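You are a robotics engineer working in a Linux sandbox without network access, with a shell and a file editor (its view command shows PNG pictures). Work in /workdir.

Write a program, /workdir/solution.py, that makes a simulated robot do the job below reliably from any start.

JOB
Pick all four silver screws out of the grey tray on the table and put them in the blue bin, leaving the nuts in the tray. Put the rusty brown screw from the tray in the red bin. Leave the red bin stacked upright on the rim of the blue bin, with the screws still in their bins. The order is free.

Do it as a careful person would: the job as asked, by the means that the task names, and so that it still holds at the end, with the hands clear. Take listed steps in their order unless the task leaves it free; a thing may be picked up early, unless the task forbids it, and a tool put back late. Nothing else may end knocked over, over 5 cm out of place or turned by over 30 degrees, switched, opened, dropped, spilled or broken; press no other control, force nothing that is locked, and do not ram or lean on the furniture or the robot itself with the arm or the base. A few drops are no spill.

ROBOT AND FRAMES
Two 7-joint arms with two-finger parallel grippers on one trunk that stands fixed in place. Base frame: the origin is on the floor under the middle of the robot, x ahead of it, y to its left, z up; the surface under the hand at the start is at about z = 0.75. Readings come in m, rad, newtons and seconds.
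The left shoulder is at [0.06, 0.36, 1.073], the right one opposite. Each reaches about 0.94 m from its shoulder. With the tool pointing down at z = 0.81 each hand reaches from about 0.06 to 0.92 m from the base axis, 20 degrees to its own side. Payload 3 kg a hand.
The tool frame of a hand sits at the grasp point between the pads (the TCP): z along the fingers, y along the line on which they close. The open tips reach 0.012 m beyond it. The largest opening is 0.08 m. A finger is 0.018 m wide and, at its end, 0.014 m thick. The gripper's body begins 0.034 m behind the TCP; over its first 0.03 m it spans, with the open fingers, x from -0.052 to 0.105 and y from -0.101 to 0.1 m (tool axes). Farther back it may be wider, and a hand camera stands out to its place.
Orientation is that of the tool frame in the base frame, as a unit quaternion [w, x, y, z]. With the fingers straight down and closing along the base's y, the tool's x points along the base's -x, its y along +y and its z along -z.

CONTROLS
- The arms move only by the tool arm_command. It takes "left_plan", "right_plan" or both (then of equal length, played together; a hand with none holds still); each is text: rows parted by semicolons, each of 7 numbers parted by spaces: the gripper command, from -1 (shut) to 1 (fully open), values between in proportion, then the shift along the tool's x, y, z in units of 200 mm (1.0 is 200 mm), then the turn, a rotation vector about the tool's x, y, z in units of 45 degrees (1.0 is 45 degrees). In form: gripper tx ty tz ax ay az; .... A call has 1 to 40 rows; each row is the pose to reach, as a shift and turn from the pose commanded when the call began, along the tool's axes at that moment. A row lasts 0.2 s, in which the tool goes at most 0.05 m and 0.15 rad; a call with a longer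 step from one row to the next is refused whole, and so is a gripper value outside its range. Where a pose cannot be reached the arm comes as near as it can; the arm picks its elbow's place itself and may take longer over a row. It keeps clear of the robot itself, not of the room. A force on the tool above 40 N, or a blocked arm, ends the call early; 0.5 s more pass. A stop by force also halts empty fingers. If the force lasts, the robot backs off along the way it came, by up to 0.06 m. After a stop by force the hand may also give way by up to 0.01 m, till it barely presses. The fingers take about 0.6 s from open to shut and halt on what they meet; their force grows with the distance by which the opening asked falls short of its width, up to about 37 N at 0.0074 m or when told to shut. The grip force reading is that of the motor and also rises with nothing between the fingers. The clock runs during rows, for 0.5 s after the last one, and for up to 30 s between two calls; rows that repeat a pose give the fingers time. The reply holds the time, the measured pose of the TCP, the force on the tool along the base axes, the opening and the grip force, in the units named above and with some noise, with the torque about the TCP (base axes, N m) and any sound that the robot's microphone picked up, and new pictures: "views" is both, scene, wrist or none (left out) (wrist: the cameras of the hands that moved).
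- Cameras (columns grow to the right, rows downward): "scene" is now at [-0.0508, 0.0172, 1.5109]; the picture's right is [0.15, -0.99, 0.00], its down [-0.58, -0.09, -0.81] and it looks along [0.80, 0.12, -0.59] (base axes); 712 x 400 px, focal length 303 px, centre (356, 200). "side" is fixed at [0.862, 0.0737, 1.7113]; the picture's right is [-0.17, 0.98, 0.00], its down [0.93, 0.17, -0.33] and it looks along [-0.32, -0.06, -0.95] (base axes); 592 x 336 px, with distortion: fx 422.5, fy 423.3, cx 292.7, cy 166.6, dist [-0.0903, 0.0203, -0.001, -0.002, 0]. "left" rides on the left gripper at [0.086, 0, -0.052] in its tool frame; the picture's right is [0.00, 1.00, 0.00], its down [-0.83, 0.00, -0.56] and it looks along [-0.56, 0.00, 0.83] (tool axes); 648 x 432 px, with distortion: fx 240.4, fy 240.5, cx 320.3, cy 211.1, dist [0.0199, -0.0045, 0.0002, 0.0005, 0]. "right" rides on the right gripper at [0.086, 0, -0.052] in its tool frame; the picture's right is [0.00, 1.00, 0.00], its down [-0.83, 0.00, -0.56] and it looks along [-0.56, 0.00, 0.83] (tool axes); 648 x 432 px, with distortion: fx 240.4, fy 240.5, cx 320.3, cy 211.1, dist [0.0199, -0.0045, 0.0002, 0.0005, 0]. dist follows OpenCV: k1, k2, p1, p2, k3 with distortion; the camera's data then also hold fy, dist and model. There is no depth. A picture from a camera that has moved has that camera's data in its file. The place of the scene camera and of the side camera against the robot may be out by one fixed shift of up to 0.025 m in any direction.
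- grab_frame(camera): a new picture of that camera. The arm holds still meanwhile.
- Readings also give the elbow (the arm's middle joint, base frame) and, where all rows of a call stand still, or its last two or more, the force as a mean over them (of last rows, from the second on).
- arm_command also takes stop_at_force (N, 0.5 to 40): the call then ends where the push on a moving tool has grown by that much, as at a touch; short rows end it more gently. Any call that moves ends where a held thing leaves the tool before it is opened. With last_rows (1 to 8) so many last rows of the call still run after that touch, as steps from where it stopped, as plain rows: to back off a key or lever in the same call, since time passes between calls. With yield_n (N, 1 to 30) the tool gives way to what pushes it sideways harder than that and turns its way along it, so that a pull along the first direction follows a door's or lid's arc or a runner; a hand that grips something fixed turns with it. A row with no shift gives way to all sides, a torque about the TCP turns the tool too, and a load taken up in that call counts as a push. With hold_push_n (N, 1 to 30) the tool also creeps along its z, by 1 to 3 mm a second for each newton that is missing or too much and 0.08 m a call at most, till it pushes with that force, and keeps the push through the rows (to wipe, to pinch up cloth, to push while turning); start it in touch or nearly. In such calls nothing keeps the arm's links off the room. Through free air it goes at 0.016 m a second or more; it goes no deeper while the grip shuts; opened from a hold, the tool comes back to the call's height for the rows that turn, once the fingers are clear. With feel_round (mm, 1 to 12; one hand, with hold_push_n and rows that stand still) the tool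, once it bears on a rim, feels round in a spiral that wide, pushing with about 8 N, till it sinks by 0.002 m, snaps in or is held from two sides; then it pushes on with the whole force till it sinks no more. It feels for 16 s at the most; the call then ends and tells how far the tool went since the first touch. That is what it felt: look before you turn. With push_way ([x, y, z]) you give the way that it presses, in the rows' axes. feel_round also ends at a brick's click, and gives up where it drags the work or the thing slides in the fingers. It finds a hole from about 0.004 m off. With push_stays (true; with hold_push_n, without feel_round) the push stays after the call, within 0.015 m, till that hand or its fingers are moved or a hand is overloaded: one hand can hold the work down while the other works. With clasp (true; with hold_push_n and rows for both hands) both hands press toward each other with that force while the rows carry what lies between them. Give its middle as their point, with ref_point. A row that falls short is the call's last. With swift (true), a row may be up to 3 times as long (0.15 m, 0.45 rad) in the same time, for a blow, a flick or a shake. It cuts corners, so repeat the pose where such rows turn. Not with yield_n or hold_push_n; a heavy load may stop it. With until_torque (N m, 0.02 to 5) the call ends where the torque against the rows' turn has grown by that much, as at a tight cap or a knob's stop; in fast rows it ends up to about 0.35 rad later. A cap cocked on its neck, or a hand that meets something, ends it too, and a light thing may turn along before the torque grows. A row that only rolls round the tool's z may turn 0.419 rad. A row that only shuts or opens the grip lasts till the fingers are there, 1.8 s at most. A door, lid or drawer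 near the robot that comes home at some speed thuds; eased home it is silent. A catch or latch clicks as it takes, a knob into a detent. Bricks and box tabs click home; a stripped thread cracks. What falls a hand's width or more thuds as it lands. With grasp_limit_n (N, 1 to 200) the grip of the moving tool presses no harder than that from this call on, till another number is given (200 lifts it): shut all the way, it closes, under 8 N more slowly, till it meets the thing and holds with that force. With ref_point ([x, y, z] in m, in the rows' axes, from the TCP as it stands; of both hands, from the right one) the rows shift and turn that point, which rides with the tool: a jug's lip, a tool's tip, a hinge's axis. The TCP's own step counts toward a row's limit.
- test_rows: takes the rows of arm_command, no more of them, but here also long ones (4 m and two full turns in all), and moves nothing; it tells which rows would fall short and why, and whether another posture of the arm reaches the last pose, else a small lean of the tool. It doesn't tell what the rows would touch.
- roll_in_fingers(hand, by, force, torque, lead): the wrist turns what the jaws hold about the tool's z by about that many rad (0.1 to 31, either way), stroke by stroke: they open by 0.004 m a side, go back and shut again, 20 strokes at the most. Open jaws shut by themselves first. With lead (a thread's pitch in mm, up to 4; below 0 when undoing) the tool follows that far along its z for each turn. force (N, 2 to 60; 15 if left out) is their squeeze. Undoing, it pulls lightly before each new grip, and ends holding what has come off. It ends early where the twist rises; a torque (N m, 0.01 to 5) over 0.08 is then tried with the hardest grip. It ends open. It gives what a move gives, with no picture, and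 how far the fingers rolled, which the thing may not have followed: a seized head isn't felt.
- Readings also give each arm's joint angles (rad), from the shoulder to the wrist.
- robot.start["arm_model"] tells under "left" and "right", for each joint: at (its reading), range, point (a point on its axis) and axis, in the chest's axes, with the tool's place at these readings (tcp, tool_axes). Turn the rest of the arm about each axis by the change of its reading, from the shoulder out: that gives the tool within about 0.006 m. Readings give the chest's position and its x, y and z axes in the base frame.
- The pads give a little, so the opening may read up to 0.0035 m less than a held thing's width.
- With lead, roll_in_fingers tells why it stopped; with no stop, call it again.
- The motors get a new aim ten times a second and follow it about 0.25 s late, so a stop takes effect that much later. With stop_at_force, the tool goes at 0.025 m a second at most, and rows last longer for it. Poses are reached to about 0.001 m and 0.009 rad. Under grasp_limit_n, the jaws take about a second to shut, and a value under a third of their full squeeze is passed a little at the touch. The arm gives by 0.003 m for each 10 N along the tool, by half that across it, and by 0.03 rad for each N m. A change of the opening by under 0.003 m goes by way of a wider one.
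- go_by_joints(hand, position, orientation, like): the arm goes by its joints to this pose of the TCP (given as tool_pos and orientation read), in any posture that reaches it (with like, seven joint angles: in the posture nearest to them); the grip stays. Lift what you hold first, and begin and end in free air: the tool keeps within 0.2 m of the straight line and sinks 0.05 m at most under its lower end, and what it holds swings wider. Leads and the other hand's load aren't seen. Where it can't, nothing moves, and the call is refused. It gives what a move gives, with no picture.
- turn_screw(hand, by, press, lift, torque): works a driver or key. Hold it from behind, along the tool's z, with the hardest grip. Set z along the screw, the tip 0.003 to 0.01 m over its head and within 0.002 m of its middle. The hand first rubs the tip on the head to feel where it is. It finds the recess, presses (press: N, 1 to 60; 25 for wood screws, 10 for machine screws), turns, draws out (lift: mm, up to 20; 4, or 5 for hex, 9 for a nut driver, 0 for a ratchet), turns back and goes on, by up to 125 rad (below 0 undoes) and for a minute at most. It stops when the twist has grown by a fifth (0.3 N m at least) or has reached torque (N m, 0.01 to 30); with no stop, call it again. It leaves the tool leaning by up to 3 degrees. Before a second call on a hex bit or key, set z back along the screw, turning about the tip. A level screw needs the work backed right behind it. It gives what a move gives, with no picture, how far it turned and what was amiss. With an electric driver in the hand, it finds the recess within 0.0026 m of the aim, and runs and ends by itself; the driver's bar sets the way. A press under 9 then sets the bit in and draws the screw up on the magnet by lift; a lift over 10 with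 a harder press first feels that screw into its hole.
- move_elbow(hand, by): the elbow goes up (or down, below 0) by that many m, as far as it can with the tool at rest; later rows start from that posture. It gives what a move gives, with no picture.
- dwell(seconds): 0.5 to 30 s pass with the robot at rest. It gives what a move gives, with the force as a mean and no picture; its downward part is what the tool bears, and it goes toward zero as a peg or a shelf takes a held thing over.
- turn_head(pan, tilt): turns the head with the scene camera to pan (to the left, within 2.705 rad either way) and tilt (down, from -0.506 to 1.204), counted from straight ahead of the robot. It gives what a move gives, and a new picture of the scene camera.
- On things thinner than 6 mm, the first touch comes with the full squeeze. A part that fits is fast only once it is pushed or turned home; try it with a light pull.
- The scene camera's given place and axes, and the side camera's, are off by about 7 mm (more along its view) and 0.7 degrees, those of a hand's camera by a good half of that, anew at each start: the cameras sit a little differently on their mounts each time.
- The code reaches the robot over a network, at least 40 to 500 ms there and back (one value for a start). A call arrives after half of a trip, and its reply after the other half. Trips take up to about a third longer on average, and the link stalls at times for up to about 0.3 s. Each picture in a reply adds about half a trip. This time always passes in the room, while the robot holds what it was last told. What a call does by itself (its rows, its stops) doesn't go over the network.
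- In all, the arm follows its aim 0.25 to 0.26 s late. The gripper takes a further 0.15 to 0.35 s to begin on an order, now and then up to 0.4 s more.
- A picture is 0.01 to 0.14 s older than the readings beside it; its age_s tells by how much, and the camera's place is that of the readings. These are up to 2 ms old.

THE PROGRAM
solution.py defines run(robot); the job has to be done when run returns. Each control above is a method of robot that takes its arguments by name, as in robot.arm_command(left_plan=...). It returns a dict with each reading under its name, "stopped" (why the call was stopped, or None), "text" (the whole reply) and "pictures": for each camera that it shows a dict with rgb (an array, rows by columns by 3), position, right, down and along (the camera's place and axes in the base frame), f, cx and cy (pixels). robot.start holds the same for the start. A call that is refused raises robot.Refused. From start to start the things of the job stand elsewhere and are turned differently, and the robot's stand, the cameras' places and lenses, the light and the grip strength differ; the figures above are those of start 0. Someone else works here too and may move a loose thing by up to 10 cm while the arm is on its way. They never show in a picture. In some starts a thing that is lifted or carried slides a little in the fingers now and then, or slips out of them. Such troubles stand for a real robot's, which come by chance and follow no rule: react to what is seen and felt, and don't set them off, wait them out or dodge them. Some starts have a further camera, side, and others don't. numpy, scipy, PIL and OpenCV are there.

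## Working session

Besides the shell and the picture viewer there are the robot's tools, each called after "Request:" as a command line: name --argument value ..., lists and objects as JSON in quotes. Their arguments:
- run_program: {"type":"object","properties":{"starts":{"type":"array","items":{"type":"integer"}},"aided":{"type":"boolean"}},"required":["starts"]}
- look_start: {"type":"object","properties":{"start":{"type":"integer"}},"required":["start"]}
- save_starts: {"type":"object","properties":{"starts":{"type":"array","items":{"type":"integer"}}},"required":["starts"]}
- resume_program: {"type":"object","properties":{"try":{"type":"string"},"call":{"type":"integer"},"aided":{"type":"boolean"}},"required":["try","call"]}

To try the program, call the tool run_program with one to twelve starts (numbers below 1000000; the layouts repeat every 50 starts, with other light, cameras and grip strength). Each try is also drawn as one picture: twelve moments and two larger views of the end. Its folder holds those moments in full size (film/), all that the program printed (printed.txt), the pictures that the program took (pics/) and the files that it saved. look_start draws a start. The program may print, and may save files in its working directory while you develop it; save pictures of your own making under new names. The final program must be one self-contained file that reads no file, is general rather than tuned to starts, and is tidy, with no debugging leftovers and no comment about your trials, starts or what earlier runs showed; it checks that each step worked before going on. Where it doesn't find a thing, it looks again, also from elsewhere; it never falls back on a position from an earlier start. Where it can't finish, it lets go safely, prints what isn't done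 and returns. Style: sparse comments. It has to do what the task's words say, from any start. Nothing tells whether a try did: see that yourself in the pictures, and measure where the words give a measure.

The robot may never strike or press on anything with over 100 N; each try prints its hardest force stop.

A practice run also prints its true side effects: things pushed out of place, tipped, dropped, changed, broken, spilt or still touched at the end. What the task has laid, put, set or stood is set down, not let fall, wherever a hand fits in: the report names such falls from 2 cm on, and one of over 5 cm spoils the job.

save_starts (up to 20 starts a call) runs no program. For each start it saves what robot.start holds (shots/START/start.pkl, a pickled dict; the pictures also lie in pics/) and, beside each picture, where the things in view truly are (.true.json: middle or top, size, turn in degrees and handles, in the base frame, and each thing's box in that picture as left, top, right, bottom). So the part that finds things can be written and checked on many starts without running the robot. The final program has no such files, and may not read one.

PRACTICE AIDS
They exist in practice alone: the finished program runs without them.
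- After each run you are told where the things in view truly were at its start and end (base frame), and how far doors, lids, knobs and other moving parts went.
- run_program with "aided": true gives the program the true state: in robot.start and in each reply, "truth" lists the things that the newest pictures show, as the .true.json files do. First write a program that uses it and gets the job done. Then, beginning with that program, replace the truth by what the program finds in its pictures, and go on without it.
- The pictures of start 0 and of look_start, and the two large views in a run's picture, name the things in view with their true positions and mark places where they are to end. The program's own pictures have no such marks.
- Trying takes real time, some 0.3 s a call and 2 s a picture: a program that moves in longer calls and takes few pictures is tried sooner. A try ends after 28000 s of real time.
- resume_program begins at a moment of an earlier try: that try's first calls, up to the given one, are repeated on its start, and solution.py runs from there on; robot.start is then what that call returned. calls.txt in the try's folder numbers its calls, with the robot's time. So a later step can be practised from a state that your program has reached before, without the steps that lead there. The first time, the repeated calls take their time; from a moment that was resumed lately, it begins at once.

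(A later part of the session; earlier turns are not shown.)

Request:
run_program --starts '[9]' --aided true

```text
start 9: the program ran to its end; ended at 319 s after 151 calls; force stops 0; side effects: none; picture: runs/007_start9/film.png
truly, at the start (base frame, m): button head screw middle [0.506, 0.01, 0.826], turned -90.0 degrees; blue parts bin middle [0.472, 0.333, 0.787], turned -89.0 degrees; button head screw middle [0.494, -0.11, 0.819], turned -90.0 degrees; button head screw middle [0.566, -0.11, 0.826], turned -90.0 degrees; button head screw middle [0.614, -0.11, 0.819], turned -90.0 degrees; rusty screw middle [0.494, -0.05, 0.819], turned -90.0 degrees; red parts bin middle [0.235, 0.038, 0.787], turned -174.0 degrees; blue bin's stacking rim top [0.473, 0.333, 0.819], turned -89.0 degrees; hex nut middle [0.591, -0.037, 0.817], turned -71.0 degrees; hex nut middle [0.582, -0.018, 0.817], turned -105.0 degrees; hex nut middle [0.608, -0.035, 0.817], turned -48.0 degrees; grey tray middle [0.556, -0.05, 0.809], turned -90.0 degrees; hex nut middle [0.613, -0.024, 0.817], turned -85.0 degrees; foam insert middle [0.556, -0.05, 0.784], turned -90.0 degrees; hex nut middle [0.604, 0.007, 0.817], turned -62.0 degrees; hex nut middle [0.633, -0.009, 0.82], turned -139.0 degrees
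truly, at the end (base frame, m): button head screw middle [0.435, 0.322, 0.765], turned -164.0 degrees; blue parts bin middle [0.472, 0.333, 0.787], turned -89.0 degrees; button head screw middle [0.436, 0.342, 0.765], turned -64.0 degrees; button head screw middle [0.614, -0.11, 0.819], turned -90.0 degrees; red parts bin middle [0.235, 0.038, 0.787], turned -174.0 degrees; blue bin's stacking rim top [0.473, 0.333, 0.819], turned -89.0 degrees; gauge lifting knob middle [0.5, -0.815, 0.919], slid to -0.0 (shut 0.0, open 0.025); scale power key middle [0.472, -0.549, 0.784], slid to -0.0 (shut 0.0, open 0.002); scale tare key middle [0.472, -0.585, 0.784], slid to -0.0 (shut 0.0, open 0.002); gauge power key middle [0.485, -0.815, 0.886], slid to -0.0 (shut 0.0, open 0.002); scale part dial middle [0.481, -0.692, 0.793], turned to -45.0 degrees (shut -45.0, open 45.0); counting scale middle [0.57, -0.62, 0.782], turned -90.0 degrees; pick-up magnet middle [0.58, 0.56, 0.783], turned -90.0 degrees; thickness gauge middle [0.525, -0.815, 0.842], turned -90.0 degrees; tapped test plate middle [0.56, 0.74, 0.76], turned -90.0 degrees
truly, parts that move: scale power key slides from 0 (shut) to 2 (open) mm: -0 at the start, -0 to -0 on the way, -0 at the end; scale tare key slides from 0 (shut) to 2 (open) mm: -0 at the start, -0 to -0 on the way, -0 at the end; scale part dial turns from -45 (shut) to 45 (open) degrees: -45 at the start, -45 to -45 on the way, -45 at the end; gauge lifting knob slides from 0 (shut) to 25 (open) mm: -0 at the start, -0 to -0 on the way, -0 at the end; gauge power key slides from 0 (shut) to 2 (open) mm: -0 at the start, -0 to -0 on the way, -0 at the end
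/0.0) -> ([ 0.5546 -0.0511  0.7509] yaw -0.1 p/r -0.0/0.0, 0.7118)
    scan (v37, v38, v39) nuts 5 | lying/silver/0@[ 0.494 -0.111]:0.78 err 1.3 | lying/silver/0@[ 0.615 -0.111]:0.72 err 1.4 | lying/rusty/0@[ 0.494 -0.05 ]:0.69 err 0.6 | lying/silver/250@[ 0.612 -0.03 ]:0.55 FALSE | lying/silver/60@[ 0.638 -0.006]:0.49 FALSE
[281s] pick (lying/silver/0@[ 0.494 -0.111]:0.78)
no hand can take hold of the screw
[281s] pick (lying/silver/0@[ 0.615 -0.111]:0.72)
no hand can take hold of the screw
[281s] survey ()
[281s] locate (tray)
    find tray ((v40), [ 0.5546 -0.0511  0.7509] yaw -0.1 p/r -0.0/0.0) -> ([ 0.553  -0.0495  0.7513] yaw -0.1 p/r -0.0/0.0, 0.9362)
    find tray ((v40, v41), [ 0.553  -0.0495  0.7513] yaw -0.1 p/r -0.0/0.0) -> ([ 0.5572 -0.0507  0.7508] yaw 0.2 p/r -0.0/0.0, 0.5714)
    find tray ((v41), [ 0.5572 -0.0507  0.7508] yaw 0.2 p/r -0.0/0.0) -> ([ 0.5574 -0.0528  0.7516] yaw -0.2 p/r -0.0/0.0, 0.7944)
    find tray ((v42), [ 0.5574 -0.0528  0.7516] yaw -0.2 p/r -0.0/0.0) -> ([ 0.5575 -0.0527  0.7514] yaw -0.2 p/r -0.0/0.0, 0.8704)
    find tray ((v42, v43), [ 0.5575 -0.0527  0.7514] yaw -0.2 p/r -0.0/0.0) -> ([ 0.5551 -0.0512  0.7505] yaw 0.3 p/r -0.0/0.0, 0.6618)
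      #145 test_rows right hand would fall short: row 16, 17, 18, 19, 20, 21 (row 16: joint 2, 7 at its end (1 is at the shoulder); short by 0.002 m and 1.239 rad; another posture of the arm reaches the last pose)
      #146 test_rows right hand would fall short: row 30, 31, 32, 33, 34, 35, 36, 37, 38, 39 (row 30: joint 7 at its end (1 is at the shoulder); short by 0.0 m and 1.396 rad; another posture of the arm reaches the last po
      #147 test_rows right hand would fall short: row 15, 16, 17, 18, 19, 20, 21, 22 (row 15: joint 7 at its end (1 is at the shoulder); short by 0.001 m and 1.431 rad; another posture of the arm reaches the last pose)
    find tray ((v42, v43, v44), [ 0.5551 -0.0512  0.7505] yaw 0.3 p/r -0.0/0.0) -> ([ 0.5551 -0.0521  0.7504] yaw -0.0 p/r -0.0/0.0, 0.7068)
    scan (v42, v43, v44) nuts 3 | lying/silver/0@[ 0.614 -0.112]:0.71 err 2.1 | lying/silver/0@[ 0.494 -0.111]:0.70 err 1.2 | lying/silver/250@[ 0.611 -0.03 ]:0.60 FALSE | lying/rusty/0@[ 0.493 -0.05 ]:0.58 err 1.1 | lying/silver/230@[ 0.638 -0.005]:0.53 FALSE | lying/silver/60@[0.607 0.013]:0.45 FALSE
[310s] pick (lying/silver/0@[ 0.614 -0.112]:0.71)
no hand can take hold of the screw
[310s] pick (lying/silver/0@[ 0.494 -0.111]:0.70)
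no hand can take hold of the screw
cpu 37 clock 318.4 views 45
```

```bash
cd /workdir; head -90 runs/007_start9/printed.txt | cut -c1-330
```

```text
    calibrate left () -> [-0.0023  0.0032  0.0055  0.0009  0.0017  0.0055]
    calibrate right () -> [ 0.0012  0.0037 -0.0063 -0.     -0.001  -0.003 ]
[10s] locate (red bin)
    find red bin ((v3), [0.2391 0.0552 0.75  ] yaw 100.0 p/r -0.0/0.0) -> ([0.2335 0.037  0.7507] yaw 96.2 p/r -0.0/0.0, 0.9869)
    find red bin ((v3, v4), [0.2335 0.037  0.7507] yaw 96.2 p/r -0.0/0.0) -> ([0.234  0.0374 0.7495] yaw 96.4 p/r -0.0/0.0, 0.9049)
[26s] locate (blue bin)
    find blue bin ((v6), [0.4806 0.3589 0.75  ] yaw 180.0 p/r -0.0/0.0) -> ([0.4706 0.3328 0.75  ] yaw -179.3 p/r -0.0/0.0, 0.9946)
    find blue bin ((v6, v7), [0.4706 0.3328 0.75  ] yaw -179.3 p/r -0.0/0.0) -> ([0.4724 0.3329 0.7503] yaw -179.2 p/r -0.0/0.0, 0.8984)
[48s] survey ()
[48s] locate (tray)
    find tray ((v9), [ 0.5675 -0.0386  0.75  ] yaw 0.0 p/r -0.0/0.0) -> ([ 0.5522 -0.0499  0.7513] yaw -0.2 p/r -0.0/0.0, 1.0000)
    find tray ((v9, v10), [ 0.5522 -0.0499  0.7513] yaw -0.2 p/r -0.0/0.0) -> ([ 0.5558 -0.0505  0.7502] yaw -0.1 p/r -0.0/0.0, 0.9447)
    find tray ((v9, v10, v11), [ 0.5558 -0.0505  0.7502] yaw -0.1 p/r -0.0/0.0) -> ([ 0.556  -0.0502  0.7503] yaw -0.2 p/r -0.0/0.0, 0.9317)
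    scan (v9, v10, v11) nuts 5 | lying/silver/0@[ 0.494 -0.111]:0.73 err 1.3 | lying/silver/0@[ 0.615 -0.112]:0.69 err 2.5 | standing/silver/0@[ 0.566 -0.111]:0.66 err 1.2 | standing/silver/0@[0.506 0.01 ]:0.66 err 0.2 | lying/rusty/0@[ 0.494 -0.05 ]:0.64 err 0.5 | lying/silver/250@[ 0.611 -0.029]:0.53 FALSE | lying/silver/240@[
[75s] pick (lying/silver/0@[ 0.494 -0.111]:0.73)
no hand can take hold of the screw
[75s] pick (lying/silver/0@[ 0.615 -0.112]:0.69)
no hand can take hold of the screw
[75s] pick (standing/silver/0@[ 0.566 -0.111]:0.66)
    plan_pick  (standing/silver/0@[ 0.566 -0.111]:0.66) -> (left, hold(open 0.022, along -0.008))
    scan (v12, v13) nuts 0 | standing/silver/0@[ 0.566 -0.11 ]:0.84 err 0.2 | lying/silver/0@[ 0.615 -0.11 ]:0.73 err 1.1
    plan_pick  (standing/silver/0@[ 0.566 -0.11 ]:0.84) -> (left, hold(open 0.022, along -0.008))
    scan (v14) nuts 0 | standing/silver/0@[ 0.566 -0.11 ]:0.92 err 0.2
    feel left ([ 0.5658 -0.11    0.8357] yaw 45.0 p/r -0.0/1.5) -> False at [ 0.5658 -0.1098  0.836 ] yaw 44.9 p/r 0.0/1.6
    set_grip left (0) -> 0.005
[112s] deposit (left, blue bin)
[112s] locate (blue bin, left)
    find blue bin ((v15), [0.4724 0.3329 0.7503] yaw -179.2 p/r -0.0/0.0) -> ([0.4722 0.3334 0.7505] yaw -179.3 p/r -0.0/0.0, 0.9920)
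    refine blue bin (v16) step [0.4704 0.612  0.0026 0.     0.     0.1473] share 0.77
    feel left ([0.4361 0.3409 0.787 ] yaw 75.7 p/r -0.0/-0.0, 3) -> False at [0.4362 0.3416 0.7871] yaw 75.9 p/r -0.2/-0.0
    set_grip left (0.0220) -> 0.022
[129s] pick (standing/silver/0@[0.506 0.01 ]:0.66)
    plan_pick  (standing/silver/0@[0.506 0.01 ]:0.66) -> (left, hold(open 0.022, along -0.008))
    scan (v17, v18) nuts 0 | standing/silver/0@[0.506 0.01 ]:0.79 err 0.2 | lying/rusty/0@[ 0.494 -0.05 ]:0.65 err 0.5
    plan_pick  (standing/silver/0@[0.506 0.01 ]:0.79) -> (left, hold(open 0.022, along -0.008))
    scan (v19) nuts 0 | standing/silver/0@[0.505 0.01 ]:0.88 err 1.0
    feel left ([0.505  0.0095 0.8357] yaw 180.0 p/r -0.0/1.5) -> False at [0.504  0.0098 0.836 ] yaw -179.8 p/r 0.1/1.4
    set_grip left (0) -> 0.0049
[150s] deposit (left, blue bin)
[150s] locate (blue bin, left)
    find blue bin ((v20), [0.4722 0.3334 0.7505] yaw -179.3 p/r -0.0/0.0) -> ([0.4705 0.3326 0.7502] yaw -179.3 p/r -0.0/0.0, 0.8745)
    refine blue bin (v21) step [-1.2184  0.4037 -0.3888  0.      0.     11.1081] share 0.61
    feel left ([0.4346 0.3242 0.7867] yaw 105.7 p/r -0.0/-0.0, 3) -> False at [0.4346 0.3236 0.7877] yaw 105.8 p/r 0.1/-0.1
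    set_grip left (0.0220) -> 0.0216
[168s] survey ()
[168s] locate (tray)
    find tray ((v22), [ 0.556  -0.0502  0.7503] yaw -0.2 p/r -0.0/0.0) -> ([ 0.5523 -0.0501  0.7515] yaw -0.1 p/r -0.0/0.0, 0.9884)
    find tray ((v22, v23), [ 0.5523 -0.0501  0.7515] yaw -0.1 p/r -0.0/0.0) -> ([ 0.5571 -0.0513  0.7512] yaw -0.1 p/r -0.0/0.0, 0.6094)
    find tray ((v22, v23, v24), [ 0.5571 -0.0513  0.7512] yaw -0.1 p/r -0.0/0.0) -> ([ 0.5576 -0.0503  0.7513] yaw -0.1 p/r -0.0/0.0, 0.6655)
    scan (v22, v23, v24) nuts 4 | lying/silver/0@[ 0.494 -0.111]:0.74 err 1.5 | lying/silver/0@[ 0.615 -0.111]:0.73 err 1.5 | lying/rusty/0@[ 0.494 -0.05 ]:0.66 err 0.7 | lying/silver/230@[ 0.613 -0.03 ]:0.49 FALSE | standing/silver/0@[0.613 0.023]:0.48 FALSE | lying/silver/60@[ 0.638 -0.005]:0.48 FALSE | lying/silver/90@[ 0.379
[190s] pick (lying/silver/0@[ 0.494 -0.111]:0.74)
no hand can take hold of the screw
[190s] pick (lying/silver/0@[ 0.615 -0.111]:0.73)
no hand can take hold of the screw
[190s] survey ()
[190s] locate (tray)
    find tray ((v25), [ 0.5576 -0.0503  0.7513] yaw -0.1 p/r -0.0/0.0) -> ([ 0.5587 -0.0508  0.7517] yaw -0.2 p/r -0.0/0.0, 1.0000)
    find tray ((v25, v26), [ 0.5587 -0.0508  0.7517] yaw -0.2 p/r -0.0/0.0) -> ([ 0.5559 -0.0513  0.7509] yaw -0.3 p/r -0.0/0.0, 0.8764)
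    find tray ((v25, v26, v27), [ 0.5559 -0.0513  0.7509] yaw -0.3 p/r -0.0/0.0) -> ([ 0.5547 -0.0511  0.7508] yaw -0.1 p/r -0.0/0.0, 0.7560)
    scan (v25, v26, v27) nuts 4 | lying/silver/0@[ 0.493 -0.111]:0.78 err 1.7 | lying/silver/0@[ 0.615 -0.112]:0.73 err 2.3 | lying/rusty/0@[ 0.494 -0.05 ]:0.65 err 0.6 | lying/silver/250@[ 0.611 -0.03 ]:0.55 FALSE | lying/silver/60@[ 0.638 -0.006]:0.49 FALSE | standing/silver/0@[0.612 0.022]:0.48 FALSE
[208s] pick (lying/silver/0@[ 0.493 -0.111]:0.78)
no hand can take hold of the screw
[208s] pick (lying/silver/0@[ 0.615 -0.112]:0.73)
no hand can take hold of the screw
[208s] survey ()
[208s] locate (tray)
    find tray ((v28), [ 0.5547 -0.0511  0.7508] yaw -0.1 p/r -0.0/0.0) -> ([ 0.5533 -0.0496  0.7516] yaw -0.1 p/r -0.0/0.0, 0.9362)
    find tray ((v28, v29), [ 0.5533 -0.0496  0.7516] yaw -0.1 p/r -0.0/0.0) -> ([ 0.5568 -0.051   0.751 ] yaw 0.2 p/r -0.0/0.0, 0.6382)
    find tray ((v28, v29, v30), [ 0.5568 -0.051   0.751 ] yaw 0.2 p/r -0.0/0.0) -> ([ 0.5571 -0.0498  0.7513] yaw -0.1 p/r -0.0/0.0, 0.6722)
    scan (v28, v29, v30) nuts 3 | lying/silver/0@[ 0.493 -0.112]:0.72 err 2.0 | lying/silver/0@[ 0.614 -0.112]:0.72 err 1.8 | lying/rusty/0@[ 0.493 -0.051]:0.65 err 1.3 | lying/silver/60@[ 0.637 -0.006]:0.51 FALSE | lying/silver/260@[ 0.611 -0.029]:0.50 FALSE | standing/silver/0@[ 0.582 -0.019]:0.50 FALSE | standing/silver/0@[0.
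[226s] pick (lying/silver/0@[ 0.493 -0.112]:0.72)
no hand can take hold of the screw
[226s] pick (lying/silver/0@[ 0.614 -0.112]:0.72)
no hand can take hold of the screw
[226s] survey ()
[226s] locate (tray)
    find tray ((v31), [ 0.5571 -0.0498  0.7513] yaw -0.1 p/r -0.0/0.0) -> ([ 0.5588 -0.0508  0.7518] yaw -0.2 p/r -0.0/0.0, 1.0000)
    find tray ((v31, v32), [ 0.5588 -0.0508  0.7518] yaw -0.2 p/r -0.0/0.0) -> ([ 0.5559 -0.0513  0.7508] yaw -0.3 p/r -0.0/0.0, 0.8603)
    find tray ((v31, v32, v33), [ 0.5559 -0.0513  0.7508] yaw -0.3 p/r -0.0/0.0) -> ([ 0.5548 -0.0512  0.7508] yaw -0.1 p/r -0.0/0.0, 0.7578)
    scan (v31, v32, v33) nuts 4 | lying/silver/0@[ 0.494 -0.111]:0.78 err 1.3 | lying/silver/0@[ 0.615 -0.111]:0.76 err 1.5 | lying/rusty/0@[ 0.494 -0.05 ]:0.69 err 0.6 | lying/silver/250@[ 0.611 -0.03 ]:0.55 FALSE | lying/silver/250@[ 0.638 -0.004]:0.48 FALSE | standing/silver/0@[0.612 0.022]:0.48 FALSE
[244s] pick (lying/silver/0@[ 0.494 -0.111]:0.78)
no hand can take hold of the screw
[244s] pick (lying/silver/0@[ 0.615 -0.111]:0.76)
no hand can take hold of the screw
[244s] survey ()
[244s] locate (tray)
    find tray ((v34), [ 0.5548 -0.0512  0.7508] yaw -0.1 p/r -0.0/0.0) -> ([ 0.5532 -0.0496  0.7515] yaw -0.1 p/r -0.0/0.0, 0.9362)
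    find tray ((v34, v35), [ 0.5532 -0.0496  0.7515] yaw -0.1 p/r -0.0/0.0) -> ([ 0.5569 -0.051   0.7511] yaw 0.3 p/r -0.0/0.0, 0.6050)
    find tray ((v34, v35, v36), [ 0.5569 -0.051   0.7511] yaw 0.3 p/r -0.0/0.0) -> ([ 0.5574 -0.05    0.7512] yaw -0.0 p/r -0.0/0.0, 0.6700)
    scan (v34, v35, v36) nuts 3 | lying/silver/0@[ 0.614 -0.112]:0.73 err 2.1 | lying/silver/0@[ 0.493 -0.111]:0.72 err 1.2 | lying/rusty/0@[ 0.493 -0.051]:0.63 err 1.2 | lying/silver/60@[ 0.636 -0.007]:0.52 FALSE | standing/silver/0@[ 0.582 -0.018]:0.51 FALSE | lying/silver/260@[ 0.61  -0.029]:0.51 FALSE | standing/silver/0@[0.
```

```bash
cd /workdir && cat build.sh && wc -l src/* dev/* && cat src/a_head.py src/b_vision.py
```

```text
#!/bin/bash
cd /workdir
cat src/[a-e]_*.py > solution.py
if [ "$1" != final ]; then echo -e "\n\nOVERRIDE = ${1:-False}" >> solution.py; cat dev/wrap.py >> solution.py; [ -n "$2" ] && cat $2 >> solution.py; fi
python3 -c "import solution" && wc -l solution.py
  147 src/a_head.py
  299 src/b_vision.py
   87 src/c_parts.py
  195 src/d_motion.py
  396 src/e_job.py
   32 dev/cal0.py
    2 dev/cal9.npy
   11 dev/crop.py
   19 dev/dv.py
   40 dev/fitdims.py
   28 dev/fitdims2.py
   22 dev/rect.py
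   25 dev/t_bin.py
   12 dev/t_lip.py
   21 dev/t_pad.py
   20 dev/t_pad2.py
   10 dev/t_parts0.py
   31 dev/t_plan.py
   15 dev/t_tray.py
  129 dev/wrap.py
   57 dev/xlib.py
 1598 total
"""Sort the screws from the tray into the two bins and stack the red bin on the blue one."""
import itertools

import cv2
import numpy as np
from scipy.optimize import least_squares
from scipy.spatial.transform import Rotation

MM = 0.001
DEG = np.pi / 180
X, Y, UP = np.eye(3)
DOWN = np.diag([-1.0, 1.0, -1.0])
TABLE = 0.75
TALL = TABLE + 0.27

TRAY_OUTER = np.array([199, 149]) * MM
TRAY_INNER = np.array([182.5, 133.5]) * MM
TRAY_RIM, FOAM = 117.5 * MM, 64 * MM

# A bin's frame: x toward its low front, z up from the middle of its footprint.
BIN_FRONT = [(48, 75), (53, 72.7), (60, 68.7), (65.6, 63), (71, 55), (75.5, 46), (83.3, 30)]
BIN_RIM, BIN_LEDGE, BIN_FLOOR = 75 * MM, 69.5 * MM, 3 * MM
BIN_FOOT = 47.5 * MM


class Trouble(Exception):
    """A step did not work; the caller may try again."""


# ---------------------------------------------------------------- geometry

def turn(vector):
    return Rotation.from_rotvec(vector).as_matrix()


def about(axis, angle):
    return turn(np.multiply.outer(angle, axis))


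def rotation_vector(R):
    return Rotation.from_matrix(R).as_rotvec()


def wrap(angle):
    return (angle + np.pi) % (2 * np.pi) - np.pi


def norm(vector):
    return np.linalg.norm(vector, axis=-1)


def grid(*axes):
    return np.array(list(itertools.product(*axes)), float)


def span(limit, step):
    return np.arange(-limit, limit + step / 2, step)


class Pose:
    """One pose, or an array of them."""

    def __init__(self, p, R):
        self.p, self.R = np.array(p, float), np.array(R, float)

    def __getitem__(self, index):
        return Pose(self.p[index], self.R[index])

    def __matmul__(self, other):
        return Pose(self.p + (self.R @ other.p[..., None])[..., 0], self.R @ other.R)

    def apply(self, points):
        turned = points @ np.swapaxes(self.R, -1, -2)
        return turned + (self.p if self.p.ndim < 2 or np.ndim(points) < 2 else self.p[:, None])

    def local(self, points):
        return (points - self.p) @ self.R

    def inverse(self):
        return Pose(-self.R.T @ self.p, self.R.T)

    def shifted(self, shift):
        return Pose(self.p + shift, self.R)

    def nudged(self, step):
        """Shifted by step[:3] and turned by step[3:] in its own axes."""
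        step = np.asarray(step, float)
        return self @ Pose(step[..., :3], turn(step[..., 3:]))

    def step_to(self, other):
        return np.concatenate([self.local(other.p), rotation_vector(self.R.T @ other.R)], axis=-1)


def prism(outline, axis, low, high):
    return np.vstack([np.insert(np.array(outline, float), axis, end, axis=1) for end in (low, high)])


def bin_pieces():
    """Convex pieces that together give a bin's outline."""
    corner = [(-73.5 - 11.5 * np.sin(a), 39.5 + 11.5 * np.cos(a)) for a in np.linspace(0, np.pi / 2, 5)]
    edge = [[a, b, (b[0] - 4, b[1] - 3), (a[0] - 4, a[1] - 3)] for a, b in zip(BIN_FRONT, BIN_FRONT[1:])]
    cheek = [(u - 1, z - 1) for u, z in BIN_FRONT[:-1]] + [(76, 36), (40, 39.5), (40, 68)]
    pieces = [prism([(u, s * v) for u, v in corner + [(-70, 51)] for s in (1, -1)], 2, 68, 75),
              prism([(-75, 0), (52, 0), (81.5, 28), (72, 46), (-75, 46)], 1, -41, 41),
              prism([(-78, 0), (-70, 0), (-70, 68), (-78, 68)], 1, -38, 38),
              np.vstack([prism(edge[-1], 1, -51, 51), prism([(85, 21.5), (80, 21.5)], 1, -43, 43)])]
    for s in (1, -1):
        pieces += [prism([(-74, 68), (-74, 75), (48, 75), (48, 68)], 1, s * 38, s * 51),
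                   prism([(-75, 0), (45, 0), (45, 68), (-75, 68)], 1, s * 38, s * 41),
                   prism(cheek, 1, s * 38, s * 48.4)]
        pieces += [prism(quad, 1, s * 44, s * 51) for quad in edge[:-1]]
        pieces += [prism([(u - 10.5, s * 40), (u - 4, s * 47.8), (u + 4, s * 47.8), (u + 10.5, s * 40)], 2, 0, 68)
                   for u in (-62, -12, 38)]
    return [piece * MM for piece in pieces]


def rod(*rings):
    """Corners of a body of revolution about x, from (place, radius) pairs in mm."""
    return np.array([(x, r * np.cos(a), r * np.sin(a)) for x, r in rings for a in np.arange(12) * 30 * DEG]) * MM


def frame(x, y, behind):
    """Points round a rectangle that lies `behind` mm behind the TCP."""
    xs, ys = (np.linspace(low, high, int(np.ceil((high - low) / 8)) + 1) for low, high in (x, y))
    return np.vstack([grid(xs, y, [-behind]), grid(x, ys[1:-1], [-behind])]) * MM


def fingers(opening):
    pad = opening / 2 / MM
    one = np.vstack([frame((-9, 9), (pad, pad + 14), -12), frame((-10, 10), (pad, pad + 17), 4),
                     frame((-11, 11), (pad, pad + 26), 18), frame((-11, 11), (pad, pad + 26), 34)])
    return [one, one * [1, -1, 1]]


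def attitudes(yaw, pitch=0.0, roll=0.0):
    """The tool pointing down, rolled about its x, pitched, then yawed."""
    return about(UP, yaw) @ about(Y, pitch) @ about(X, roll) @ DOWN


HAND = np.vstack([frame((-17, 17), (-95, 95), 34), frame((-23, 23), (-101, 101), 41),
                  frame((-32, 32), (-101, 101), 72), frame((-52, -20), (-20, 20), 44.5),
                  frame((45, 65), (-10, 10), 72), frame((70, 104), (-20, 20), 49),
                  rod((-110, 50), (-170, 55), (-230, 60))[:, ::-1]])
CAMERA = np.array([86, 0, -52]) * MM
TIP = 12 * MM
YAWS = np.arange(0, 360, 15) * DEG


# ---------------------------------------------------------------- pictures

def disc(radius):
    return cv2.getStructuringElement(cv2.MORPH_ELLIPSE, (2 * radius + 1, 2 * radius + 1))


def morph(mask, operation, radius):
    return cv2.morphologyEx(mask.astype(np.uint8), operation, disc(radius)) > 0


def sample(image, pixels, outside=0.0):
    flat = np.asarray(pixels, np.float32).reshape(-1, 2)
    padded = np.resize(flat, (len(flat) // 1024 + 1, 1024, 2))
    values = cv2.remap(image.astype(np.float32), padded, None, cv2.INTER_LINEAR,
                       borderMode=cv2.BORDER_CONSTANT, borderValue=outside)
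    return values.ravel()[:len(flat)].reshape(np.shape(pixels)[:-1])


def blobs(mask, least):
    _, labels, stats, _ = cv2.connectedComponentsWithStats(mask.astype(np.uint8))
    order = 1 + np.argsort(-stats[1:, cv2.CC_STAT_AREA])
    return [labels == k for k in order if stats[k, cv2.CC_STAT_AREA] >= least]


def centroid(mask):
    moments = cv2.moments(mask.astype(np.uint8))
    return np.array([moments["m10"], moments["m01"]]) / moments["m00"]


def fill(size, outlines):
    mask = np.zeros(size, np.uint8)
    for pixels in outlines:
        cv2.fillConvexPoly(mask, cv2.convexHull(np.round(pixels * 16).astype(np.int32)), 1, shift=4)
    return mask > 0


def on_bench(point):
    return 0.1 < point[0] < 1.1 and abs(point[1]) < 0.8


class View:
    """A picture with its camera. `mount` corrects the camera's pose; `cover` lists pieces that block the view."""

    def __init__(self, picture, mount=np.zeros(6), cover=()):
        self.rgb = picture["rgb"].astype(np.float32)
        self.light = 255 * (self.rgb / 255) ** 1.6
        axes = np.column_stack([picture[key] for key in ("right", "down", "along")])
        self.pose = Pose(picture["position"], turn(rotation_vector(axes))).nudged(mount)
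        self.focal = np.array([picture["f"], picture.get("fy", picture["f"])])
        self.centre = np.array([picture["cx"], picture["cy"]])
        self.dist = np.array(picture.get("dist", np.zeros(5)), float)
        self.covered = morph(self.draw(cover), cv2.MORPH_DILATE, 4)

    def project(self, points):
        q = self.pose.local(points)
        x, y = np.moveaxis(q[..., :2] / np.maximum(q[..., 2:], 1e-3), -1, 0)
        k1, k2, p1, p2, k3 = self.dist
        r2 = np.minimum(x * x + y * y, 3.5)
        gain = 1 + r2 * (k1 + r2 * (k2 + r2 * k3))
        bent = np.stack([x * gain + 2 * p1 * x * y + p2 * (r2 + 2 * x * x),
                         y * gain + 2 * p2 * x * y + p1 * (r2 + 2 * y * y)], -1)
        return np.clip(bent, -60, 60) * self.focal + self.centre

    def on_level(self, pixels, z):
        flat = ((np.array(pixels, float) - self.centre) / self.focal).reshape(-1, 1, 2)
        flat = cv2.undistortPoints(flat, np.eye(3), self.dist).reshape(-1, 2)
        rays = np.column_stack([flat, np.ones(len(flat))]) @ self.pose.R.T
        return self.pose.p + rays * ((z - self.pose.p[2]) / np.minimum(rays[:, 2:], -1e-3))

    def draw(self, pieces):
        return fill(self.rgb.shape[:2], [self.project(piece) for piece in pieces])

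    def shows(self, points):
        return sample(self.covered, self.project(points), 1) == 0

    def wood(self):
        r, g, b = np.moveaxis(cv2.GaussianBlur(self.rgb, (0, 0), 1.0), -1, 0)
        warmth, yellowness = (r - b) / (r + 10), (g - b) / np.maximum(r - b, 1)
        woody = (yellowness > 0.3) & (yellowness < 1.1) & (warmth > 0.1) & ~self.covered
        if woody.mean() < 0.05:
            return np.zeros_like(woody)
        usual = np.median(warmth[woody])
        return woody & (warmth > 0.6 * usual) & (warmth < usual + 0.3)


class Shape:
    """Something whose pose is found by laying its outline on edges in the pictures.

    Subclasses give `tone`, an image that falls across the outline, and `lines`, the outline's
    straight pieces as (start, end, outward direction)."""

    lines = ()

    def outline(self, view, pose):
        """Points on the outline, in the shape's frame, with their outward normals in the picture."""
        points, normals = [], []
        for start, end, outward in self.lines:
            spots = np.linspace(start, end, 20)
            pixels = view.project(pose.apply(spots))
            across = np.gradient(pixels, axis=0)[:, ::-1] * [1, -1]
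            side = np.sign((across * (view.project(pose.apply(spots + outward * MM)) - pixels)).sum(axis=1))
            points.append(spots)
            normals.append(across * (side / (norm(across) + 1e-9))[:, None])
        points, normals = np.vstack(points), np.vstack(normals)
        seen = view.shows(pose.apply(points))
        return points[seen], normals[seen]

    def leaves(self, view, line):
        return 1

    def align(self, view, pose, steps, width):
        """The best of the poses that lie the given steps away."""
        points, normals = self.outline(view, pose)
        if len(points) < 12:
            return pose
        tone = cv2.GaussianBlur(self.tone(view), (0, 0), width / 2)
        poses = pose.nudged(steps)
        pixels = view.project(poses.apply(points))
        fall = sample(tone, pixels - width * normals, np.nan) - sample(tone, pixels + width * normals, np.nan)
        return poses[np.tanh(np.nan_to_num(fall) / tone.std()).sum(axis=1).argmax()]

    def edges(self, view, pose, reach):
        """Outline points, their normals and the pixel of the edge near each; NaN where there is none."""
        points, normals = self.outline(view, pose)
        if not len(points):
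            return points, normals, normals
        pixels = view.project(pose.apply(points))
        steps = span(reach + 2, 0.5)
        line = pixels[:, None] + steps[:, None] * normals[:, None]
        profile = sample(self.tone(view), line, np.nan)
        fall = np.nan_to_num(profile[:, :-2] - profile[:, 2:])
        score = (fall * self.leaves(view, line))[:, 3:-3]
        window = score.argmax(axis=1)[:, None] + np.arange(7)
        weight = np.take_along_axis(fall, window, axis=1)
        weight = np.maximum(weight - 0.4 * weight[:, 3:4], 1e-6)
        offset = (weight * steps[1:-1][window]).sum(axis=1) / weight.sum(axis=1)
        offset[score.max(axis=1) < 3] = np.nan
        return points, normals, pixels + offset[:, None] * normals

    def refine(self, views, start, slack, reaches=(10, 5, 3, 3)):
        """Best pose near `start`, and the share of the outline that lies on edges there.

        `slack` says how far off `start` may be in each of its six directions."""
        x = np.zeros(6)

        def gaps(x):
            pose = start.nudged(x * slack)
            return np.concatenate([((view.project(pose.apply(points)) - seen) * normals).sum(axis=1)
                                   for view, points, normals, seen in found])

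        for reach in reaches:
            found = [(view, *self.edges(view, start.nudged(x * slack), reach)) for view in views]
            if np.isfinite(gaps(x)).sum() < 15:
                return start, 0.0
            x = least_squares(lambda x: np.append(np.nan_to_num(gaps(x)), x * 0.5), x, loss="soft_l1",
                              f_scale=max(reach / 8, 0.5), x_scale="jac", max_nfev=15).x
        return start.nudged(x * slack), np.mean(np.abs(gaps(x)) < 1.5)


class Pads(Shape):
    """The seams between the dark pads and the light fingers; they show how a hand camera sits."""

    SEAMS = np.array([[(9, 10.2, 8), (9, 10.2, -3)], [(7, 9.7, -4.5), (-7, 9.7, -4.5)]]) * MM

    def tone(self, view):
        return -view.light.mean(axis=2)

    def mount(self, picture, tool, opening):
        view = View(picture)
        to_camera = view.pose.inverse() @ tool
        self.lines = [(*to_camera.apply((seam + Y * opening / 2) * [1, s, 1]), to_camera.R @ Y * s)
                      for seam in self.SEAMS for s in (1, -1)]
        shifts = span(12 * MM, 1.5 * MM)
        rough = self.align(view, view.pose, grid(shifts, shifts, shifts, [0], [0], [0]), 2.5)
        pose, share = self.refine([view], rough, np.repeat([0.01, 0.004], 3), (5, 3, 3))
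        return pose.step_to(view.pose), share


class Box(Shape):
    """A container on the table. `patch` is the part of a picture that has its colour."""

    FLAT = np.array([0.02, 0.02, 0.001, 0, 0, 0.1])
    pose = None

    def placed(self, pose=None):
        return [(pose or self.pose).apply(piece) for piece in self.pieces]

    def guesses(self, view):
        """Poses at which the box covers a patch of its colour, best first."""
        level, ranked = TABLE + self.patch_level, []
        for blob in blobs(self.patch(view) & ~view.covered, 150)[:4]:
            middle = view.on_level(centroid(blob), level)[0]
            for yaw in self.yaws if on_bench(middle) else ():
                pose = Pose([*middle[:2], TABLE], about(UP, yaw))
                for _ in range(4):
                    shape = self.shape(view, pose) & ~view.covered
                    if shape.any():
                        pose = pose.shifted(middle - view.on_level(centroid(shape), level)[0])
                ranked.append(((shape & blob).sum() / (shape | blob).sum(), pose))
        best = []
        for overlap, pose in sorted(ranked, key=lambda item: -item[0]):
            if overlap > 0.5 and all(np.trace(pose.R.T @ other.R) < 2.5 for other in best):
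                best.append(pose)
        return best[:3]

    def fit(self, views, guess):
        shifts = span(20 * MM, 4 * MM)
        rough = self.align(views[-1], guess, grid(shifts, shifts, [0], [0], [0], span(6 * DEG, 2 * DEG)), 4)
        return self.refine(views, rough, self.FLAT)

    def find(self, views, hint):
        """Best pose and its share, starting from the hint and, if need be, from what the last view shows."""
        fits = [self.fit(views, hint)]
        if fits[0][1] < 0.9 or self.pose is None:
            fits += [self.fit(views, guess) for guess in self.guesses(views[-1])]
        return max(fits, key=lambda fit: fit[1])

    def covers(self, points, margin=0.0):
        return (np.abs(self.pose.local(points)[..., :2]) < self.half + margin).all(axis=-1)


class Bin(Box):
    pieces = bin_pieces()
    yaws = np.arange(0, 360, 10) * DEG
    half, top = np.array([85, 51]) * MM, BIN_RIM
    patch_level, distance = 45 * MM, 0.2

    def __init__(self, colour):
        self.colour, self.name = colour, colour + " bin"

    def relief(self, u, v):
        wall = np.interp(u, *np.transpose(BIN_FRONT) * MM)
        floor = np.interp(u, np.array([45, 70, 71, 76, 85]) * MM, np.array([3, 22, 46, 46, 28]) * MM)
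        return np.where((np.abs(v) > 39 * MM) | (u < -75 * MM), wall, floor)

    def tone(self, view):
        return view.light @ np.float32([1, -1.3, 0] if self.colour == "red" else [-1, 0, 1])

    def hue(self, view):
        r, g, b = np.moveaxis(view.rgb, -1, 0)
        if self.colour == "red":
            return (r - g > 0.36 * r + 4) & (g - b < 0.22 * (r - b)) & (r - b > 25)
        return (b - r > 0.25 * b + 10) & (b - g > 0.4 * (b - r)) & (b - g > 25)

    def patch(self, view):
        return morph(self.hue(view), cv2.MORPH_CLOSE, 2)

    def shape(self, view, pose):
        return view.draw(self.placed(pose))

    def leaves(self, view, line):
        inside = sample(self.hue(view), line)
        return np.pad(inside[:, :-10] - inside[:, 10:], ((0, 0), (4, 4)), "edge") > 0.5

    def outline(self, view, pose):
        points, normals = [np.zeros((0, 3))], [np.zeros((0, 2))]
        for piece in self.pieces:
            pixels = view.project(pose.apply(piece))
            ring = cv2.convexHull(pixels.astype(np.float32), returnPoints=False).ravel()
            for i, j in zip(ring, np.roll(ring, -1)):
                side = pixels[j] - pixels[i]
                count = min(int(norm(side) / 3), 60)
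                if count:
                    points.append(np.linspace(piece[i], piece[j], 2 * count + 1)[1::2])
                    normals.append(np.tile([side[1], -side[0]] / norm(side), (count, 1)))
        points, normals = np.vstack(points), np.vstack(normals)
        pixels, shape = view.project(pose.apply(points)), self.shape(view, pose)
        keep = (sample(shape, pixels + 2.2 * normals) < 0.3) & (sample(shape, pixels - 2 * normals) > 0.7)
        keep &= view.shows(pose.apply(points))
        return points[keep], normals[keep]


class Tray(Box):
    name = "tray"
    pieces = [prism(grid(*np.outer(TRAY_OUTER, [-1, 1])), 2, 0, TRAY_RIM)]
    lines = [(np.append(half * (out + 0.88 * along), TRAY_RIM), np.append(half * (out - 0.88 * along), TRAY_RIM),
              np.append(side * out, 0))
             for half, side in ((TRAY_OUTER, 1), (TRAY_INNER, -1))
             for out, along in (np.eye(2), -np.eye(2), np.eye(2)[::-1], -np.eye(2)[::-1])]
    yaws = np.arange(-90, 90, 10) * DEG
    half, top = TRAY_OUTER, TRAY_RIM
    patch_level, distance = FOAM, 0.25

    def relief(self, u, v):
        return np.where((np.abs(u) < TRAY_INNER[0]) & (np.abs(v) < TRAY_INNER[1]), FOAM, TRAY_RIM)

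    def tone(self, view):
        return view.light[..., 2]

    def patch(self, view):
        grey = cv2.medianBlur(view.rgb.max(axis=2).astype(np.uint8), 5)
        return morph(grey < 0.45 * np.percentile(grey, 85), cv2.MORPH_OPEN, 4)

    def shape(self, view, pose, inset=0.0):
        """Where the foam shows: both it and the tray's opening are in the line of sight."""
        corners = grid(*np.outer(TRAY_INNER - inset, [-1, 1]))
        foam, mouth = (view.draw([pose.apply(prism(corners, 2, z, z))]) for z in (FOAM, TRAY_RIM))
        return foam & mouth
```

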